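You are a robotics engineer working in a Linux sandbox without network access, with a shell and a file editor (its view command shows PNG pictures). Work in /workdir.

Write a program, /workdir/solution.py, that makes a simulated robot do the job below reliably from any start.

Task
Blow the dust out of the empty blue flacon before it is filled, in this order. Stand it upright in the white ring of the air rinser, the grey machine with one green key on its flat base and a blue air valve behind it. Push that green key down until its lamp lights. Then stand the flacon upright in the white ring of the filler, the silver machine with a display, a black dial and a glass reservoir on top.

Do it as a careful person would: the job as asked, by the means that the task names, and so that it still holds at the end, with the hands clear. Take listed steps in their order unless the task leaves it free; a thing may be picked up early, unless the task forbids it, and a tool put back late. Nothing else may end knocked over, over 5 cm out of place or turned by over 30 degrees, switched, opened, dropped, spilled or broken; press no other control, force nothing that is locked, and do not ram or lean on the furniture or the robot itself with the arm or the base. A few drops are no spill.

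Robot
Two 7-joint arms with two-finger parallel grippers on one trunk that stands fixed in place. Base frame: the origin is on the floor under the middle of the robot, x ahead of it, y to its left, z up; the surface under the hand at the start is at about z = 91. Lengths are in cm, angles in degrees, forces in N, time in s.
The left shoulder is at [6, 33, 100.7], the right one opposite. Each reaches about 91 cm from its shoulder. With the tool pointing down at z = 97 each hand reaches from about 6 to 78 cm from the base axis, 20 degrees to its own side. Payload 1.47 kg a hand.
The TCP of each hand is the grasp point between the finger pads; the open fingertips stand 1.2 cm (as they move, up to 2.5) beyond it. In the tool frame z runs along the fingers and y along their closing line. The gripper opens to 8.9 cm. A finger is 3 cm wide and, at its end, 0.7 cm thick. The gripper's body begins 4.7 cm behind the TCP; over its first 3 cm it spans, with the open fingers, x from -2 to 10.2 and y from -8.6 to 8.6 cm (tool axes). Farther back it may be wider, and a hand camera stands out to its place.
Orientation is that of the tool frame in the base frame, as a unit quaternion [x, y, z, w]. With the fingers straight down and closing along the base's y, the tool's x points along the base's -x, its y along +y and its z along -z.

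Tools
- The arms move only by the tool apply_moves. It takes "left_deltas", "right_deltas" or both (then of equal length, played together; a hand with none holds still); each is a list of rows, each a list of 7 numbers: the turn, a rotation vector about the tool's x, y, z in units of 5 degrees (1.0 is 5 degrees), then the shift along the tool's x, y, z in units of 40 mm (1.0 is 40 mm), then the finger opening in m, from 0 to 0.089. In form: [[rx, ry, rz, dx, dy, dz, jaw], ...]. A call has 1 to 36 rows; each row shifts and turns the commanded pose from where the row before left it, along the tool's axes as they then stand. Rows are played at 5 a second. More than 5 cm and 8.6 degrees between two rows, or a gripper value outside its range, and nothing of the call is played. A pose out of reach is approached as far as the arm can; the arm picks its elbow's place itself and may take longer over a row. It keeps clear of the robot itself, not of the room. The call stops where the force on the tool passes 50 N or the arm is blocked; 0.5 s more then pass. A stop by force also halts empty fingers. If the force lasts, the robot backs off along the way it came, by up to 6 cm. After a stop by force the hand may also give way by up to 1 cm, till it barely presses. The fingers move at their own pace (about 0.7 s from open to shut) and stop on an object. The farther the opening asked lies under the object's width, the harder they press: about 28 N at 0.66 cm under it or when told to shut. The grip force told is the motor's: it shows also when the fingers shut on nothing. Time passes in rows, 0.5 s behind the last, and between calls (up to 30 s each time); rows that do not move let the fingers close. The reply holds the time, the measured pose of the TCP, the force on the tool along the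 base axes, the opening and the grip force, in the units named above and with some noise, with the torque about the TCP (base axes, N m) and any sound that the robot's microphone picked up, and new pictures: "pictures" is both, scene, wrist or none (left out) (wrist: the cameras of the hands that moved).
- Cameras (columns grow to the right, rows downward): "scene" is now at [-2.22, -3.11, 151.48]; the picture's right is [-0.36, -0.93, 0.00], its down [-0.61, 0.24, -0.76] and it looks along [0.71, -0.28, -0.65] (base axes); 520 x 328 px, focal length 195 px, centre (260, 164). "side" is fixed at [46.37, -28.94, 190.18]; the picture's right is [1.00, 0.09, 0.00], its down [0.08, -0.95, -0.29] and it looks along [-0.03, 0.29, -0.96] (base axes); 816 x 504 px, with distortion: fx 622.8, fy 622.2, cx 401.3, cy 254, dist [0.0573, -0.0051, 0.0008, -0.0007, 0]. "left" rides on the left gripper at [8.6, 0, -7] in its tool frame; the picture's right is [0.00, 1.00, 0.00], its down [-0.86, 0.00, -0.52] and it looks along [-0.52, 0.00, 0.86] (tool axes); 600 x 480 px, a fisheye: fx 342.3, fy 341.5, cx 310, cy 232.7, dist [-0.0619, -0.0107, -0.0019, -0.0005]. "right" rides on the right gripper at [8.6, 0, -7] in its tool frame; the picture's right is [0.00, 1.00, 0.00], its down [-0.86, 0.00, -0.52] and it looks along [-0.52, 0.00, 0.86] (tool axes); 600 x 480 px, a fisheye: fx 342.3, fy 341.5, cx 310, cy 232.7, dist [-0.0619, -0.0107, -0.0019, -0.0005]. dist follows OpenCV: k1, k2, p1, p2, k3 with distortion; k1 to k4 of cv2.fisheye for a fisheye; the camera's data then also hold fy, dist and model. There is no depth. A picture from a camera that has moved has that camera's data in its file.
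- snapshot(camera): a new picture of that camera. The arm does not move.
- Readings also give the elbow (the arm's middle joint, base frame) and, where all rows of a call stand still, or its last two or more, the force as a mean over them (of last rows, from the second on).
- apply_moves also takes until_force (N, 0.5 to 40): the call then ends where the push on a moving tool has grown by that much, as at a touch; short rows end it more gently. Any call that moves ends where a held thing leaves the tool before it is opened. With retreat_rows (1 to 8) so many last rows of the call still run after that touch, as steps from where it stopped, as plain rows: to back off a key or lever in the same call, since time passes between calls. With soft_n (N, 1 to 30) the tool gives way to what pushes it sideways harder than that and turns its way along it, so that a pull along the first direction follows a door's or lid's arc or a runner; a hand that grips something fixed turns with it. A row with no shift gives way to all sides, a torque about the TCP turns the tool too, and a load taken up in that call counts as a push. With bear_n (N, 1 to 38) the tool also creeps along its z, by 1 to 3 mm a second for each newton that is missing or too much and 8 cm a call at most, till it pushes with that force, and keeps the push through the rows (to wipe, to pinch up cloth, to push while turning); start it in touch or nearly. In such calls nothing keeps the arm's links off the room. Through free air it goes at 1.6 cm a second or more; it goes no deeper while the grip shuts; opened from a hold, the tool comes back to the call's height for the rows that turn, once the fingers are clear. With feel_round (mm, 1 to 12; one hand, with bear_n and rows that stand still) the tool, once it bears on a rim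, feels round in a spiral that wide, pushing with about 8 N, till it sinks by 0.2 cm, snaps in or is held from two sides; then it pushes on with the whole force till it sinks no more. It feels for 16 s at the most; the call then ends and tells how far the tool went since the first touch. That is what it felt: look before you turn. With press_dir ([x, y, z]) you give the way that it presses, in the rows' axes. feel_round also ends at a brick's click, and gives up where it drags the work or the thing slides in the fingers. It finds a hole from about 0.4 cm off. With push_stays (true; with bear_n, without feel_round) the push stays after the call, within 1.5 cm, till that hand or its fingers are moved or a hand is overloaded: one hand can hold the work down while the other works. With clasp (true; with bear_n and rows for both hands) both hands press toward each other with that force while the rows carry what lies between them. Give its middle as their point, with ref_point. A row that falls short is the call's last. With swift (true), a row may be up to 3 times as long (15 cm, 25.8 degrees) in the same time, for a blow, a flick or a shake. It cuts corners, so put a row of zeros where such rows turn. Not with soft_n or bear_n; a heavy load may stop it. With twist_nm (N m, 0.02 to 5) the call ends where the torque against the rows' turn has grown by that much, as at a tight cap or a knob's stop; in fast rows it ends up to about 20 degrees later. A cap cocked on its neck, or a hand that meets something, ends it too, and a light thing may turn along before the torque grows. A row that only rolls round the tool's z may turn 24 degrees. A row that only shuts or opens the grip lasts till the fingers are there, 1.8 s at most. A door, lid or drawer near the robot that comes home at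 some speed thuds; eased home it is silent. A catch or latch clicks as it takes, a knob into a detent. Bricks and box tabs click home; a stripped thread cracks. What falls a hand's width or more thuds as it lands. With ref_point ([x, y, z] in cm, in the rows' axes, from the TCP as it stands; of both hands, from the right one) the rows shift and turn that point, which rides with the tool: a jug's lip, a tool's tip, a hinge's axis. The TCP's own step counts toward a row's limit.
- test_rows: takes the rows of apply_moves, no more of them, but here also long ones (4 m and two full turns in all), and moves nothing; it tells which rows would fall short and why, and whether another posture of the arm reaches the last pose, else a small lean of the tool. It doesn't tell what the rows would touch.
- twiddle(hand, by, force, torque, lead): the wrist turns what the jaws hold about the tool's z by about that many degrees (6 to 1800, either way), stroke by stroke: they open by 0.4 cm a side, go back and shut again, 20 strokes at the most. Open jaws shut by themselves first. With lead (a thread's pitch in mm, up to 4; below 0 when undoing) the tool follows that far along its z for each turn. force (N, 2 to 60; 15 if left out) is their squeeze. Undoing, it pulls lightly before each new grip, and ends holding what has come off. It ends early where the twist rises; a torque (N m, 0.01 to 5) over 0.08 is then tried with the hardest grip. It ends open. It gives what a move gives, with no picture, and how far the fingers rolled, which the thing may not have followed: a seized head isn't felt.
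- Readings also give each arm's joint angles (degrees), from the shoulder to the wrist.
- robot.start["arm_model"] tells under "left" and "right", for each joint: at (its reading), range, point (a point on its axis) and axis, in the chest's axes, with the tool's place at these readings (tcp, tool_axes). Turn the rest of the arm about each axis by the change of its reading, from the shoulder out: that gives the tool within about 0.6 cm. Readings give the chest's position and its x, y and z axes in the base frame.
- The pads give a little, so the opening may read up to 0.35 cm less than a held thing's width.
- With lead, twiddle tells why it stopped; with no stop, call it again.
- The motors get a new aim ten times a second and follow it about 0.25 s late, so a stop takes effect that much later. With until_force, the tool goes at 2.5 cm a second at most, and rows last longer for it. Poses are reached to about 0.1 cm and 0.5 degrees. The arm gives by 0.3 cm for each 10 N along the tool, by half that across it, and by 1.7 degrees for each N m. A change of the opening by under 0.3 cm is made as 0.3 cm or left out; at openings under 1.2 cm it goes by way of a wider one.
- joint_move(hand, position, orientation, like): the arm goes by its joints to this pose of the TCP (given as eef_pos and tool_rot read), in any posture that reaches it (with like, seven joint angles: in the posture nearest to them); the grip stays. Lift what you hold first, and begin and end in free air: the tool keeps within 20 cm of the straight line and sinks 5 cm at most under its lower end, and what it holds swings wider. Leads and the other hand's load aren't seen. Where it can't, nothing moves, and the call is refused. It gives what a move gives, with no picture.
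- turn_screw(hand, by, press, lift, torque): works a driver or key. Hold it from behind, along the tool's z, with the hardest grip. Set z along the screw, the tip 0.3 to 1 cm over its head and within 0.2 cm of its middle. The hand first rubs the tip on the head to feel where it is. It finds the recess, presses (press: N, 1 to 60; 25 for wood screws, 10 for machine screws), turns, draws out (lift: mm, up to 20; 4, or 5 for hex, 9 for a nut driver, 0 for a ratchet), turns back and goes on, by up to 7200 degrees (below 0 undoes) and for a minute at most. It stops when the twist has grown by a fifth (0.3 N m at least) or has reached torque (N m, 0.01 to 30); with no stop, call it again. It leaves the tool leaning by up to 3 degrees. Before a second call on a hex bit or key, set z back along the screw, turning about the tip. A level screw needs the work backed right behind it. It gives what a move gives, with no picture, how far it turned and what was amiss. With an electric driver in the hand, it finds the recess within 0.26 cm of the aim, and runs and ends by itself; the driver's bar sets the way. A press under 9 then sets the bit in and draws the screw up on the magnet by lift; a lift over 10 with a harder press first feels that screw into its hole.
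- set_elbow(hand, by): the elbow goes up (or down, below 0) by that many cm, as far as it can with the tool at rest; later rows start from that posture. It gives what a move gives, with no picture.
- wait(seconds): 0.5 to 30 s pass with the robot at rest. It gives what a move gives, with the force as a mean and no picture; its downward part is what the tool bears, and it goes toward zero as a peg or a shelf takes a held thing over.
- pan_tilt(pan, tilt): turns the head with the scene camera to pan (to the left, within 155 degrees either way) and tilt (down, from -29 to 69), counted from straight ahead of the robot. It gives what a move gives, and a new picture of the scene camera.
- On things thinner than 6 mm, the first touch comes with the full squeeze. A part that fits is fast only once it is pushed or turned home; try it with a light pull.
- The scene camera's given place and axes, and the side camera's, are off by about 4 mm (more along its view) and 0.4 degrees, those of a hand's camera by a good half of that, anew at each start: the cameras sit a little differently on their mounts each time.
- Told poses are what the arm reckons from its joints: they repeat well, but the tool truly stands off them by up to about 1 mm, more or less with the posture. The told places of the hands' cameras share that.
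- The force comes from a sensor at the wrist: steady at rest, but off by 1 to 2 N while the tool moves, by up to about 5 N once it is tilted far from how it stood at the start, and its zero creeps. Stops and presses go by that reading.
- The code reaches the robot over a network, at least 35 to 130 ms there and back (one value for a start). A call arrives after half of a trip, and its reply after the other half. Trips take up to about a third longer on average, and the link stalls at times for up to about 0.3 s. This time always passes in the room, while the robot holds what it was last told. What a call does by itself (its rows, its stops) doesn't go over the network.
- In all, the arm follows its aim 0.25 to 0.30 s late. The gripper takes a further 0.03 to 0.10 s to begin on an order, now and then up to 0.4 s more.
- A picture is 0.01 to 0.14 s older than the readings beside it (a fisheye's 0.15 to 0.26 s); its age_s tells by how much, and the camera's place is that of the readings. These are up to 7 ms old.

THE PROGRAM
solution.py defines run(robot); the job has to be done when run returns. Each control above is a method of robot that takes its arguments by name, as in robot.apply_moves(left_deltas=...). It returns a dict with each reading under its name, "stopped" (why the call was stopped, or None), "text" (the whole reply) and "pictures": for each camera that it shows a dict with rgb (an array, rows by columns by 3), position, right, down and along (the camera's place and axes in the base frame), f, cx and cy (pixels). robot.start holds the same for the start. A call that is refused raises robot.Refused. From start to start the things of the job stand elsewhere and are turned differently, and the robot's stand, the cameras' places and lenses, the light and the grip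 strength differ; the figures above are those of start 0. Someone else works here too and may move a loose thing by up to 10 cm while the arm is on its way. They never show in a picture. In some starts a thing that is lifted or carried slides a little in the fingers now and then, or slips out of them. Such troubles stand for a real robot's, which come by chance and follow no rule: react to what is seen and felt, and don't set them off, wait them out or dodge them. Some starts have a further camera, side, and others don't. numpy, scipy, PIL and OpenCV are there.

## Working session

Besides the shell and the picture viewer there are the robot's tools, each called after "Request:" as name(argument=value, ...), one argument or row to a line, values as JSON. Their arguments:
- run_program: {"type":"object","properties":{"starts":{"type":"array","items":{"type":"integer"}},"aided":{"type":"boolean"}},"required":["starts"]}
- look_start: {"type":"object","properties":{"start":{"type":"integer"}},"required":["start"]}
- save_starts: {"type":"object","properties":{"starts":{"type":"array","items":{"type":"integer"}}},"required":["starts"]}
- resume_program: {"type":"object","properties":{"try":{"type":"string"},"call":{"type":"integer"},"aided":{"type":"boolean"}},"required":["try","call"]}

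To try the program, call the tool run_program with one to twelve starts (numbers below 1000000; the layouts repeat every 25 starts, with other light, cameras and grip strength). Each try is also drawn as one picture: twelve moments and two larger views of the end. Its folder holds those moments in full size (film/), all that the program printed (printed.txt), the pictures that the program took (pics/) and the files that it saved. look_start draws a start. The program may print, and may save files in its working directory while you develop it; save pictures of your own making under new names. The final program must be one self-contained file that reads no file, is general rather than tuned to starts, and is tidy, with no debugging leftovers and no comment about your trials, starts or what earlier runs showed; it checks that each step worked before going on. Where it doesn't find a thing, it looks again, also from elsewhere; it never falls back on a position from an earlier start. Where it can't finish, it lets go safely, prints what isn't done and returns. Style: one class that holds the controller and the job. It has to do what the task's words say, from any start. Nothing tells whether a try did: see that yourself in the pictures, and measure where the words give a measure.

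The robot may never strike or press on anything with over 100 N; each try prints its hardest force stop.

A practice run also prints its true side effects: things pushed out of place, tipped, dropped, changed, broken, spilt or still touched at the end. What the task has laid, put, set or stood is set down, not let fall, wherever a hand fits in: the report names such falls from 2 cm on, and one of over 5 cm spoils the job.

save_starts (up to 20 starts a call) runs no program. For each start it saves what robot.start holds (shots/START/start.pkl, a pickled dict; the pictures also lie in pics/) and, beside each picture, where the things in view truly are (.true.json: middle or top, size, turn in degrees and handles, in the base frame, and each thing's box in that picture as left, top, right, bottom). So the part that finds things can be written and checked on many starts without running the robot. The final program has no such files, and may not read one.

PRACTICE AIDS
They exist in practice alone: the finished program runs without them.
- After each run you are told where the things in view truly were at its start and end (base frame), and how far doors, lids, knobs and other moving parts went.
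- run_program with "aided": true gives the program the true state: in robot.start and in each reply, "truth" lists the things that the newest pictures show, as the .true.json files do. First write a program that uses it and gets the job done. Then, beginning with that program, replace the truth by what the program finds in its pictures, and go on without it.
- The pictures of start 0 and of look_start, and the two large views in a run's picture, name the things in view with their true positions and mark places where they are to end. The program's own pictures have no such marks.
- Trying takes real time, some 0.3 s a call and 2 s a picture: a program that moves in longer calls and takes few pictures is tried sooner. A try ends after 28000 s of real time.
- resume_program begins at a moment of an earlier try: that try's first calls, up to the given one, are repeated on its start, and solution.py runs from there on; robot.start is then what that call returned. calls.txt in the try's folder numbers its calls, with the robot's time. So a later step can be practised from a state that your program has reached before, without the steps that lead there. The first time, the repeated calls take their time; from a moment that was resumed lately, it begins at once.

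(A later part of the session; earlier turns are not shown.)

Request:
run_program(
  starts=[1,2,3,6,7,8],
  aided=true,
)

```text
start 1: the program ran to its end; ended at 116 s after 79 calls; force stops 0; side effects: none; picture: runs/008_start1/film.png
truly, at the start (base frame, cm): flacon middle [51.4, -9.4, 94.9], turned -66.0 degrees; air rinser nest top [57.0, 13.0, 93.0], turned -90.0 degrees; blow key of the air rinser middle [51.5, 6.4, 93.4], slid to -0.0 (shut 0.0, open 0.3); filler nest top [57.0, -28.0, 93.0], turned -90.0 degrees; polishing cloth middle [37.7, 29.2, 91.1], its own corners [[46.0, 20.4, 91.1], [46.6, 37.1, 91.2], [29.9, 37.8, 91.1], [29.3, 21.1, 91.2]], 100% lying open; air valve of the air rinser middle [70.8, 13.0, 113.5], turned to 90.0 degrees (shut 0.0, open 90.0); dose dial of the flacon filler middle [52.9, -37.8, 97.2], turned to 0.0 degrees (shut 0.0, open 120.0); power switch of the flacon filler middle [56.6, -46.0, 105.9], turned to -0.0 degrees (shut 0.0, open 50.0); fill key of the flacon filler middle [53.6, -45.5, 95.8], slid to -0.0 (shut 0.0, open 0.3)
truly, at the end (base frame, cm): flacon middle [57.2, -28.0, 96.9], turned -49.0 degrees; air rinser nest top [57.0, 13.0, 93.0], turned -90.0 degrees; blow key of the air rinser middle [51.5, 6.4, 93.4], slid to -0.0 (shut 0.0, open 0.3); filler nest top [57.0, -28.0, 93.0], turned -90.0 degrees; polishing cloth middle [37.7, 29.2, 91.1], its own corners [[46.0, 20.4, 91.1], [46.6, 37.1, 91.2], [29.9, 37.8, 91.1], [29.3, 21.1, 91.2]], 100% lying open; dose dial of the flacon filler middle [52.9, -37.8, 97.2], turned to 0.0 degrees (shut 0.0, open 120.0); air valve of the air rinser middle [70.8, 13.0, 113.5], turned to 90.0 degrees (shut 0.0, open 90.0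)
truly, parts that move: blow key of the air rinser slides from 0 (shut) to 3 (open) mm: -0 at the start, -0 to 3 on the way, -0 at the end; air valve of the air rinser turns from 0 (shut) to 90 (open) degrees: 90 at the start, 90 to 90 on the way, 90 at the end; dose dial of the flacon filler turns from 0 (shut) to 120 (open) degrees: 0 at the start, 0 to 0 on the way, 0 at the end; power switch of the flacon filler turns from 0 (shut) to 50 (open) degrees: -0 at the start, -0 to -0 on the way, -0 at the end; fill key of the flacon filler slides from 0 (shut) to 3 (open) mm: -0 at the start, -0 to -0 on the way, -0 at the end; top left bottling bench drawer slides from 0 (shut) to 475 (open) mm: 0 at the start, 0 to 0 on the way, 0 at the end; second left bottling bench drawer slides from 0 (shut) to 475 (open) mm: 0 at the start, 0 to 0 on the way, 0 at the end
Done: the flacon is blown out and stands in the filler's ring.
time
115.8

start 2: the program ran to its end; ended at 191 s after 125 calls; force stops 0; side effects: none; picture: runs/008_start2/film.png
truly, at the start (base frame, cm): flacon middle [59.8, -0.3, 94.9], turned -108.0 degrees; air rinser nest top [72.0, 23.0, 93.0], turned -90.0 degrees; blow key of the air rinser middle [66.5, 16.4, 93.4], slid to -0.0 (shut 0.0, open 0.3); filler nest top [72.0, -18.0, 93.0], turned -90.0 degrees; dose dial of the flacon filler middle [67.9, -27.8, 97.2], turned to 0.0 degrees (shut 0.0, open 120.0); polishing cloth middle [52.7, 39.3, 91.1], its own corners [[61.0, 30.4, 91.1], [61.5, 47.1, 91.2], [44.8, 47.8, 91.1], [44.3, 31.1, 91.2]], 100% lying open; power switch of the flacon filler middle [71.6, -36.0, 105.9], turned to -0.0 degrees (shut 0.0, open 50.0)
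truly, at the end (base frame, cm): flacon middle [71.9, 23.1, 96.9], turned -51.0 degrees; air rinser nest top [72.0, 23.0, 93.0], turned -90.0 degrees; blow key of the air rinser middle [66.5, 16.4, 93.4], slid to -0.0 (shut 0.0, open 0.3); filler nest top [72.0, -18.0, 93.0], turned -90.0 degrees; polishing cloth middle [52.7, 39.3, 91.1], its own corners [[61.0, 30.4, 91.1], [61.5, 47.1, 91.2], [44.8, 47.8, 91.1], [44.3, 31.1, 91.2]], 100% lying open
truly, parts that move: blow key of the air rinser slides from 0 (shut) to 3 (open) mm: -0 at the start, -0 to -0 on the way, -0 at the end; dose dial of the flacon filler turns from 0 (shut) to 120 (open) degrees: 0 at the start, 0 to 0 on the way, 0 at the end; power switch of the flacon filler turns from 0 (shut) to 50 (open) degrees: -0 at the start, -0 to -0 on the way, -0 at the end; air valve of the air rinser turns from 0 (shut) to 90 (open) degrees: 90 at the start, 90 to 90 on the way, 90 at the end; top left bottling bench drawer slides from 0 (shut) to 475 (open) mm: 0 at the start, 0 to 0 on the way, 0 at the end; second left bottling bench drawer slides from 0 (shut) to 475 (open) mm: 0 at the start, 0 to 0 on the way, 0 at the end; fill key of the flacon filler slides from 0 (shut) to 3 (open) mm: -0 at the start, -0 to -0 on the way, -0 at the end
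Setback: the flacon is no longer in the rinser's ring.
Setback: the flacon is no longer in the rinser's ring.
Setback: the flacon is no longer in the rinser's ring.
Setback: the arm finds no free way.
Setback: the flacon is no longer in the rinser's ring.
Setback: the flacon is no longer in the rinser's ring.
Setback: the flacon is no longer in the rinser's ring.
Setback: the flacon is no longer in the rinser's ring.
Setback: the arm finds no free way.
Setback: the arm finds no free way.
Not done: the flacon does not stand in the filler's ring and is not blown out.
time
190.7

start 3: the program ran to its end; ended at 114 s after 77 calls; force stops 0; side effects: none; picture: runs/008_start3/film.png
truly, at the start (base frame, cm): flacon middle [37.8, -14.0, 94.9], turned -10.0 degrees; air rinser nest top [62.0, 23.0, 93.0], turned -90.0 degrees; blow key of the air rinser middle [56.5, 16.4, 93.4], slid to -0.0 (shut 0.0, open 0.3); filler nest top [62.0, -18.0, 93.0], turned -90.0 degrees; polishing cloth middle [42.7, 39.2, 91.1], its own corners [[51.0, 30.4, 91.1], [51.6, 47.1, 91.2], [34.9, 47.8, 91.1], [34.3, 31.1, 91.2]], 100% lying open; air valve of the air rinser middle [75.8, 23.0, 113.5], turned to 90.0 degrees (shut 0.0, open 90.0); dose dial of the flacon filler middle [57.9, -27.8, 97.2], turned to 0.0 degrees (shut 0.0, open 120.0)
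truly, at the end (base frame, cm): flacon middle [62.0, -17.9, 96.9], turned 19.0 degrees; air rinser nest top [62.0, 23.0, 93.0], turned -90.0 degrees; blow key of the air rinser middle [56.5, 16.4, 93.4], slid to -0.0 (shut 0.0, open 0.3); filler nest top [62.0, -18.0, 93.0], turned -90.0 degrees; dose dial of the flacon filler middle [57.9, -27.8, 97.2], turned to 0.0 degrees (shut 0.0, open 120.0); polishing cloth middle [42.7, 39.2, 91.1], its own corners [[51.0, 30.4, 91.1], [51.6, 47.1, 91.2], [34.9, 47.8, 91.1], [34.3, 31.1, 91.2]], 100% lying open; power switch of the flacon filler middle [61.6, -36.0, 105.9], turned to -0.0 degrees (shut 0.0, open 50.0); fill key of the flacon filler middle [58.6, -35.5, 95.8], slid to -0.0 (shut 0.0, open 0.3)
truly, parts that move: blow key of the air rinser slides from 0 (shut) to 3 (open) mm: -0 at the start, -0 to 2.6 on the way, -0 at the end; air valve of the air rinser turns from 0 (shut) to 90 (open) degrees: 90 at the start, 90 to 90 on the way, 90 at the end; dose dial of the flacon filler turns from 0 (shut) to 120 (open) degrees: 0 at the start, 0 to 0 on the way, 0 at the end; power switch of the flacon filler turns from 0 (shut) to 50 (open) degrees: -0 at the start, -0 to -0 on the way, -0 at the end; fill key of the flacon filler slides from 0 (shut) to 3 (open) mm: -0 at the start, -0 to -0 on the way, -0 at the end; top left bottling bench drawer slides from 0 (shut) to 475 (open) mm: 0 at the start, 0 to 0 on the way, 0 at the end; second left bottling bench drawer slides from 0 (shut) to 475 (open) mm: 0 at the start, 0 to 0 on the way, 0 at the end
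Done: the flacon is blown out and stands in the filler's ring.
time
113.8

start 6: the program ran to its end; ended at 113 s after 79 calls; force stops 0; side effects: none; picture: runs/008_start6/film.png
truly, at the start (base frame, cm): flacon middle [65.6, 5.0, 94.9], turned 150.0 degrees; air rinser nest top [62.0, 23.0, 93.0], turned -90.0 degrees; blow key of the air rinser middle [56.5, 16.4, 93.4], slid to -0.0 (shut 0.0, open 0.3); filler nest top [62.0, -18.0, 93.0], turned -90.0 degrees; dose dial of the flacon filler middle [57.9, -27.8, 97.2], turned to 0.0 degrees (shut 0.0, open 120.0); polishing cloth middle [42.7, 39.3, 91.1], its own corners [[51.0, 30.4, 91.1], [51.5, 47.1, 91.2], [34.8, 47.8, 91.1], [34.3, 31.1, 91.2]], 100% lying open; power switch of the flacon filler middle [61.6, -36.0, 105.9], turned to -0.0 degrees (shut 0.0, open 50.0); fill key of the flacon filler middle [58.6, -35.5, 95.8], slid to -0.0 (shut 0.0, open 0.3); air valve of the air rinser middle [75.8, 23.0, 113.5], turned to 90.0 degrees (shut 0.0, open 90.0)
truly, at the end (base frame, cm): flacon middle [61.9, -18.0, 96.9], turned 138.0 degrees; air rinser nest top [62.0, 23.0, 93.0], turned -90.0 degrees; blow key of the air rinser middle [56.5, 16.4, 93.4], slid to -0.0 (shut 0.0, open 0.3); filler nest top [62.0, -18.0, 93.0], turned -90.0 degrees; dose dial of the flacon filler middle [57.9, -27.8, 97.2], turned to 0.0 degrees (shut 0.0, open 120.0); polishing cloth middle [42.7, 39.3, 91.1], its own corners [[51.0, 30.4, 91.1], [51.5, 47.1, 91.2], [34.8, 47.8, 91.1], [34.3, 31.1, 91.2]], 100% lying open; power switch of the flacon filler middle [61.6, -36.0, 105.9], turned to -0.0 degrees (shut 0.0, open 50.0); fill key of the flacon filler middle [58.6, -35.5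, 95.8], slid to -0.0 (shut 0.0, open 0.3)
truly, parts that move: blow key of the air rinser slides from 0 (shut) to 3 (open) mm: -0 at the start, -0 to 3 on the way, -0 at the end; dose dial of the flacon filler turns from 0 (shut) to 120 (open) degrees: 0 at the start, 0 to 0 on the way, 0 at the end; power switch of the flacon filler turns from 0 (shut) to 50 (open) degrees: -0 at the start, -0 to -0 on the way, -0 at the end; fill key of the flacon filler slides from 0 (shut) to 3 (open) mm: -0 at the start, -0 to -0 on the way, -0 at the end; air valve of the air rinser turns from 0 (shut) to 90 (open) degrees: 90 at the start, 90 to 90 on the way, 90 at the end; top left bottling bench drawer slides from 0 (shut) to 475 (open) mm: 0 at the start, 0 to 0 on the way, 0 at the end; second left bottling bench drawer slides from 0 (shut) to 475 (open) mm: 0 at the start, 0 to 0 on the way, 0 at the end
Done: the flacon is blown out and stands in the filler's ring.
time
112.6

start 7: the program ran to its end; ended at 244 s after 183 calls; force stops 0; side effects: none; picture: runs/008_start7/film.png
truly, at the start (base frame, cm): flacon middle [49.7, -8.7, 94.9], turned -158.0 degrees; air rinser nest top [67.0, 8.0, 93.0], turned -90.0 degrees; blow key of the air rinser middle [61.5, 1.4, 93.4], slid to -0.0 (shut 0.0, open 0.3); filler nest top [67.0, -33.0, 93.0], turned -90.0 degrees; polishing cloth middle [47.7, 24.3, 91.1], its own corners [[56.0, 15.4, 91.1], [56.5, 32.1, 91.2], [39.8, 32.8, 91.1], [39.3, 16.1, 91.2]], 100% lying open
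truly, at the end (base frame, cm): flacon middle [67.1, 7.9, 96.9], turned -166.0 degrees; air rinser nest top [67.0, 8.0, 93.0], turned -90.0 degrees; blow key of the air rinser middle [61.5, 1.4, 93.4], slid to -0.0 (shut 0.0, open 0.3); filler nest top [67.0, -33.0, 93.0], turned -90.0 degrees; air valve of the air rinser middle [80.8, 8.0, 113.5], turned to 90.0 degrees (shut 0.0, open 90.0); polishing cloth middle [47.7, 24.3, 91.1], its own corners [[56.0, 15.4, 91.1], [56.5, 32.1, 91.2], [39.8, 32.8, 91.1], [39.3, 16.1, 91.2]], 100% lying open; top left bottling bench drawer middle [62.7, 3.6, 78.7], slid to 0.0 (shut 0.0, open 47.5); second left bottling bench drawer middle [62.7, 3.6, 64.1], slid to 0.0 (shut 0.0, open 47.5)
truly, parts that move: blow key of the air rinser slides from 0 (shut) to 3 (open) mm: -0 at the start, -0 to 3 on the way, -0 at the end; air valve of the air rinser turns from 0 (shut) to 90 (open) degrees: 90 at the start, 90 to 90 on the way, 90 at the end; top left bottling bench drawer slides from 0 (shut) to 475 (open) mm: 0 at the start, 0 to 0 on the way, 0 at the end; second left bottling bench drawer slides from 0 (shut) to 475 (open) mm: 0 at the start, 0 to 0 on the way, 0 at the end; dose dial of the flacon filler turns from 0 (shut) to 120 (open) degrees: 0 at the start, 0 to 0 on the way, 0 at the end; fill key of the flacon filler slides from 0 (shut) to 3 (open) mm: -0 at the start, -0 to -0 on the way, -0 at the end
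Setback: the flacon does not stand in the rinser's ring.
Setback: the arm finds no free way.
Setback: the flacon is no longer in the rinser's ring.
Setback: the arm finds no free way.
Setback: the arm finds no free way.
Setback: the arm finds no free way.
Setback: the rinser's lamp did not light.
Setback: the flacon has slid in the fingers.
Setback: the rinser's lamp did not light.
Setback: the rinser's lamp did not light.
Not done: the flacon does not stand in the filler's ring and is not blown out.
time
244.4

start 8: the program ran to its end; ended at 110 s after 77 calls; force stops 0; side effects: none; picture: runs/008_start8/film.png
truly, at the start (base frame, cm): flacon middle [45.5, -17.6, 94.9], turned 177.0 degrees; air rinser nest top [62.0, 23.0, 93.0], turned -90.0 degrees; blow key of the air rinser middle [56.5, 16.4, 93.4], slid to -0.0 (shut 0.0, open 0.3); filler nest top [62.0, -18.0, 93.0], turned -90.0 degrees; dose dial of the flacon filler middle [57.9, -27.8, 97.2], turned to 0.0 degrees (shut 0.0, open 120.0); power switch of the flacon filler middle [61.6, -36.0, 105.9], turned to -0.0 degrees (shut 0.0, open 50.0); fill key of the flacon filler middle [58.6, -35.5, 95.8], slid to -0.0 (shut 0.0, open 0.3)
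truly, at the end (base frame, cm): flacon middle [62.0, -17.9, 96.9], turned -142.0 degrees; air rinser nest top [62.0, 23.0, 93.0], turned -90.0 degrees; blow key of the air rinser middle [56.5, 16.4, 93.4], slid to -0.0 (shut 0.0, open 0.3); filler nest top [62.0, -18.0, 93.0], turned -90.0 degrees; polishing cloth middle [42.7, 39.3, 91.1], its own corners [[51.0, 30.4, 91.1], [51.5, 47.1, 91.2], [34.8, 47.8, 91.1], [34.3, 31.1, 91.2]], 100% lying open; dose dial of the flacon filler middle [57.9, -27.8, 97.2], turned to 0.0 degrees (shut 0.0, open 120.0); power switch of the flacon filler middle [61.6, -36.0, 105.9], turned to -0.0 degrees (shut 0.0, open 50.0); fill key of the flacon filler middle [58.6, -35.5, 95.8], slid to -0.0 (shut 0.0, open 0.3)
truly, parts that move: blow key of the air rinser slides from 0 (shut) to 3 (open) mm: -0 at the start, -0 to 3 on the way, -0 at the end; dose dial of the flacon filler turns from 0 (shut) to 120 (open) degrees: 0 at the start, 0 to 0 on the way, 0 at the end; power switch of the flacon filler turns from 0 (shut) to 50 (open) degrees: -0 at the start, -0 to -0 on the way, -0 at the end; fill key of the flacon filler slides from 0 (shut) to 3 (open) mm: -0 at the start, -0 to -0 on the way, -0 at the end; air valve of the air rinser turns from 0 (shut) to 90 (open) degrees: 90 at the start, 90 to 90 on the way, 90 at the end; top left bottling bench drawer slides from 0 (shut) to 475 (open) mm: 0 at the start, 0 to 0 on the way, 0 at the end; second left bottling bench drawer slides from 0 (shut) to 475 (open) mm: 0 at the start, 0 to 0 on the way, 0 at the end
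Done: the flacon is blown out and stands in the filler's ring.
time
109.5
```

```bash
cd /workdir && cat > o.py <<'E'
import sys,re
for l in open(sys.argv[1]):
    l=re.sub(r' +',' ',l.rstrip()).replace('[ ','[').replace(' ]',']').replace('measure_','').replace('np.float64','').replace('array','').replace('stopped in row','row').replace('the force on the tool change','force')
    if len(sys.argv)>2: l=re.sub(r' at \[.*?\]','',l)
    print(l)
E
python o.py runs/008_start2/out.txt 1 | head -32; echo; python o.py runs/008_start7/out.txt 1 | head -75
```

```text
 0 6.3 survey q0.79 op8.87 rel [24.85 12.25 -30.98] ax [0.8 0.2] err [0.02 0.39 0.04] tilt 0
 plan #55/133 room 0.7 strain 0.8 travel 8.0
ring rinser right 30 q0.58 (([71.51, 23.16, 93.36]), (1.8)) [-0.34 0.38 0.36]
 plan #7/19 room 0.7 strain 0.5 travel 5.7
 2 15.2 close_in q0.74 op8.87 rel [7.92 -0.06 -14.84] ax [-1.8 -0.2] err [-0.46 0.22 0.16] tilt 0
 3 18.4 standing q0.77 op8.87 rel [3.79 0.07 -11.81] ax [-0.1 0.1] err [-0.36 0.23 0.18] tilt 0
 4 20.4 standing q0.77 op8.87 rel [2.64 0.15 -9.3] ax [0.5 0.] err [-0.37 0.27 0.19] tilt 0
 5 22.4 standing q0.72 op8.87 rel [1.89 -0.04 -6.83] ax [0.3 -0.1] err [-0.37 0.2 0.14] tilt 0
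 6 24.3 standing q0.72 op8.87 rel [1.13 0.11 -4.82] ax [0.9 -0.4] err [-0.38 0.24 0.14] tilt 0
 8 25.8 hold q0.73 op4.41 rel [1.13 0.21 -4.86] ax [1.8 -0.1] err [-0.38 0.24 0.12] tilt 0
 9 28.2 hold q0.67 op4.35 rel [1.32 0.17 -4.88] ax [-1.5 0.1] err [-0.39 0.2 0.09] tilt 2
 10 29.5 hold q0.68 op4.35 rel [1.27 0.24 -4.89] ax [-1. -0.5] err [-0.33 0.28 0.16] tilt 1
 11 33.5 hold q0.70 op4.32 rel [1.3 0.19 -4.87] ax [-0.8 -0.3] err [-0.25 0.22 0.19] tilt 1
 12 36.2 hold q0.69 op4.32 rel [1.17 0.18 -4.89] ax [-0. 0.2] err [-0.32 0.26 0.16] tilt 1
 13 39.9 hold q0.74 op4.32 rel [1.23 0.21 -4.89] ax [0.1 -0.2] err [-0.26 0.23 0.13] tilt 1
 14 42.8 hold q0.76 op4.32 rel [1.2 0.22 -4.85] ax [1.1 -0.3] err [-0.22 0.26 0.23] tilt 1
 15 46.4 stands_in q0.78 op5.77 rel [10.07 0.27 -5.28] ax [-0.8 -0.1] err [-0.53 0.27 0.09] tilt 0
 blow #1/6 room 0.9 strain 0.0 travel 0.7
 16 53.0 stands_in q0.54 op0.00 rel [9.26 4.9 -4.04] ax [5.8 0.6] err [1.51 0.85 0.36] tilt 0
Setback: the flacon is no longer in the rinser's ring.
 go #2/6 room 3.3 strain 0.1 travel 2.5
 17 61.5 survey q0.59 op8.87 rel [34.43 36.65 -28.49] ax [1.7 -0.7] err [-0.31 0.26 0.49] tilt 0
 plan #12/19 room 0.7 strain 0.6 travel 6.6
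 18 65.5 close_in q0.73 op8.87 rel [11.08 0.03 -12.57] ax [-2.8 -0.1] err [-0.67 0.27 0.33] tilt 0
 19 65.5 stands_in q0.72 op8.87 rel [11.25 -0.05 -12.63] ax [-3.4 0.7] err [-0.55 0.24 0.28] tilt 0
 blow #1/6 room 0.9 strain 0.0 travel 0.7
 20 71.0 stands_in q0.55 op0.00 rel [9.37 4.95 -3.97] ax [8. 1.6] err [1.78 0.93 0.4] tilt 0
Setback: the flacon is no longer in the rinser's ring.
 go #2/6 room 3.3 strain 0.1 travel 2.5
 21 79.4 survey q0.59 op8.87 rel [34.45 36.76 -28.46] ax [2.7 -0.4] err [-0.21 0.34 0.5] tilt 0
 plan #12/19 room 0.7 strain 0.6 travel 6.6
 22 83.3 close_in q0.73 op8.87 rel [11.24 0.03 -12.59] ax [-2. 0.1] err [-0.43 0.27 0.32] tilt 0

 0 6.4 survey q0.82 op8.87 rel [15.49 2.33 -30.78] ax [1.2 -0.1] err [0.01 -0.32 0.25] tilt 0
 plan #45/133 room 1.1 strain 0.0 travel 5.3
ring rinser right -1 q0.56 (([66.68, 7.78, 93.52]), (-2.9)) [-0.32 -0.23 0.52]
 plan #9/19 room 1.0 strain 0.1 travel 4.6
 2 14.1 close_in q0.78 op8.87 rel [7.8 -0.06 -14.46] ax [-2.9 0.5] err [-0.55 -0.28 0.46] tilt 0
 3 17.0 standing q0.80 op8.87 rel [3.86 -0. -11.6] ax [-1.4 0.1] err [-0.47 -0.23 0.4] tilt 0
 4 19.0 standing q0.80 op8.87 rel [2.78 -0.06 -9.16] ax [-0.1 0.2] err [-0.4 -0.23 0.39] tilt 0
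 5 20.9 standing q0.80 op8.87 rel [1.93 -0.06 -6.68] ax [-0.3 0.1] err [-0.39 -0.23 0.37] tilt 0
 6 22.6 standing q0.75 op8.87 rel [1.21 -0.03 -4.71] ax [0.3 0.2] err [-0.32 -0.2 0.34] tilt 0
 8 24.8 hold q0.63 op4.08 rel [1.32 -0.23 -4.72] ax [0.1 0.2] err [-0.23 -0.27 0.35] tilt 0
 9 27.0 hold q0.66 op4.08 rel [1.41 -0.25 -4.7] ax [-0.5 0.4] err [-0.22 -0.24 0.38] tilt 0
 10 30.3 hold q0.62 op4.08 rel [1.41 -0.26 -4.69] ax [-0.3 0.5] err [-0.22 -0.23 0.35] tilt 0
 11 32.9 hold q0.67 op4.08 rel [1.3 -0.24 -4.72] ax [1.1 0.4] err [-0.27 -0.27 0.39] tilt 0
 12 36.5 hold q0.68 op4.08 rel [1.32 -0.26 -4.67] ax [0.3 0.3] err [-0.23 -0.21 0.38] tilt 0
 stop row 11 (right hand): force [-0.4, -0.4, 0.9] []
 13 39.6 hold q0.70 op4.08 rel [1.28 -0.25 -4.61] ax [1.3 0.4] err [-0.25 -0.3 0.47] tilt 0
 14 43.1 stands_in q0.72 op5.85 rel [9.19 -0.2 -5.51] ax [0.5 -0.4] err [-1.36 -0.24 0.11] tilt 0
Setback: the flacon does not stand in the rinser's ring.
 15 49.8 survey q0.53 op8.87 rel [31.29 20.6 -26.49] ax [52.8 22.2] err [3.55 1.21 -1.36] tilt 0
 no way plan -1.4252071380615234
Setback: the arm finds no free way.
 16 59.7 survey q0.54 op8.87 rel [32.32 -5.38 -28.78] ax [-5. 3.8] err [-0.77 -0.36 0.22] tilt 0
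 plan #74/133 room 0.9 strain 0.0 travel 5.5
ring rinser left 7 q0.56 (([66.39, 7.64, 93.65]), (-3.8)) [-0.65 -0.28 0.65]
 plan #10/19 room 0.9 strain 0.0 travel 3.9
 18 65.8 close_in q0.70 op8.87 rel [11.95 -0.03 -12.8] ax [-1.9 0.8] err [-0.1 -0.32 0.12] tilt 0
 19 65.8 stands_in q0.68 op8.87 rel [11.95 -0.02 -12.81] ax [-2.4 0.6] err [-0.13 -0.33 0.1] tilt 0
 blow #1/6 room 0.6 strain 0.0 travel 0.7
 20 71.1 stands_in q0.60 op0.00 rel [8.07 4.01 -4.41] ax [5.9 2.8] err [-0.03 -0.31 -0.09] tilt 0
Setback: the flacon is no longer in the rinser's ring.
 21 77.9 survey q0.55 op8.87 rel [32.64 -5.37 -26.74] ax [57.1 -5.1] err [3.75 -0.94 -1.76] tilt 0
 no way plan -1.313542366027832
Setback: the arm finds no free way.
 22 87.7 survey q0.54 op8.87 rel [30.94 20.49 -26.21] ax [52.1 23.8] err [3.27 1.19 -1.24] tilt 0
 no way plan -1.1290664672851562
Setback: the arm finds no free way.
 23 98.1 survey q0.53 op8.87 rel [32.38 -5.36 -26.59] ax [57. -5.5] err [3.62 -0.98 -1.61] tilt 0
 no way plan -1.1804683208465576
Setback: the arm finds no free way.
 24 108.8 survey q0.51 op8.87 rel [31.78 20.66 -29.06] ax [-2.2 -0.1] err [0.22 -0.22 -0.08] tilt 0
 plan #51/133 room 0.9 strain 0.0 travel 5.0
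ring rinser right -14 q0.57 (([65.97, 8. , 93.99]), (-4.1)) [-1. -0.24 0.99]
 plan #8/19 room -0.1 strain 0.0 travel 3.7
 26 115.2 close_in q0.70 op8.87 rel [11.42 -0.31 -12.64] ax [-3. 1.2] err [0.12 -0.39 0.36] tilt 0
 27 115.2 stands_in q0.70 op8.87 rel [11.12 -0.31 -12.59] ax [-0. 1.3] err [0.02 -0.38 0.41] tilt 0
 28 118.0 standing q0.75 op7.00 rel [9.74 -0.08 -8.51] ax [0.6 1.] err [0.04 -0.36 0.44] tilt 0
 29 120.3 standing q0.78 op7.00 rel [7.93 0.01 -5.34] ax [-0.5 0.5] err [-0.33 -0.32 0.39] tilt 0
 30 122.2 standing q0.79 op7.00 rel [5.3 -0.1 -5.01] ax [0.7 0.5] err [-0.39 -0.3 0.37] tilt 0
 31 124.4 standing q0.78 op7.00 rel [1.84 -0.15 -4.68] ax [0.6 0.3] err [-0.38 -0.35 0.33] tilt 0
 33 126.4 hold q0.74 op4.25 rel [1.86 -0.26 -4.61] ax [2.3 0.3] err [-0.27 -0.28 0.41] tilt 0
 34 128.0 hold q0.63 op4.25 rel [1.91 -0.23 -4.59] ax [1. 0.4] err [-0.31 -0.29 0.43] tilt 1
 35 131.2 hold q0.61 op4.25 rel [2.13 -0.23 -4.57] ax [-0.9 0.2] err [-0.23 -0.22 0.33] tilt 2
 36 134.2 hold q0.64 op4.11 rel [2.31 -0.21 -4.58] ax [-1.3 -0.3] err [-0.25 -0.23 0.34] tilt 2
 37 137.8 hold q0.65 op4.11 rel [2.48 -0.22 -4.68] ax [-3. -0.2] err [-0.19 -0.28 0.3] tilt 1
 stop row 11 (right hand): force [0.2, -0.2, -1.4] []
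 38 141.0 hold q0.76 op4.11 rel [2.52 -0.26 -4.5] ax [-1.7 -0.] err [-0.02 -0.25 0.45] tilt 1
 39 144.5 stands_in q0.84 op5.75 rel [11.05 -0.22 -5.58] ax [1.9 0.7] err [-0.54 -0.3 0.33] tilt 0
 blow #0/6 room 0.3 strain 0.0 travel 1.2
 40 151.1 stands_in q0.77 op0.00 rel [7.57 5.3 -4.19] ax [-0. 0.] err [-0.46 -0.3 0.42] tilt 0
 stop None [-0.9, -0.3, 1.6] ['heard: click']
Setback: the rinser's lamp did not light.
 44 168.3 survey q0.53 op8.87 rel [31.78 20.66 -29.23] ax [-2.2 0.6] err [0.22 -0.21 -0.12] tilt 0
 plan #8/19 room -0.1 strain 0.0 travel 4.1
 45 171.7 close_in q0.69 op8.87 rel [11.2 -0.22 -12.73] ax [-3.4 1.1] err [-0.02 -0.37 0.41] tilt 0
 46 171.7 stands_in q0.68 op8.87 rel [10.82 -0.22 -12.77] ax [1.8 1.3] err [-0.04 -0.36 0.37] tilt 0
 47 174.5 standing q0.75 op7.00 rel [9.49 -0.05 -8.71] ax [1.3 1.5] err [-0.21 -0.31 0.44] tilt 0
 48 176.7 standing q0.81 op7.00 rel [8.77 -0.06 -5.59] ax [0.6 0.4] err [-0.43 -0.3 0.41] tilt 0
 49 179.0 standing q0.78 op7.00 rel [5.23 -0.05 -5.28] ax [-0.5 -0.2] err [-0.49 -0.32 0.31] tilt 0
 50 181.2 standing q0.75 op7.00 rel [1.78 -0.04 -4.88] ax [-0.1 0.3] err [-0.42 -0.26 0.36] tilt 0
 52 183.2 hold q0.74 op4.08 rel [2.1 -0.27 -4.79] ax [-0.7 0.4] err [-0.17 -0.29 0.46] tilt 0
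 53 184.8 hold q0.74 op4.05 rel [2.17 -0.29 -6.48] ax [-0.8 0.8] err [-0.13 -0.29 0.44] tilt 0
Setback: the flacon has slid in the fingers.
 stop row 7 (right hand): forced [-1.3, 0.9, 0.5] []
 54 195.3 survey q0.56 op8.87 rel [31.54 20.62 -29.31] ax [-3.1 0.5] err [0.06 -0.25 -0.22] tilt 0
 plan #9/19 room -0.0 strain 0.0 travel 4.5
```

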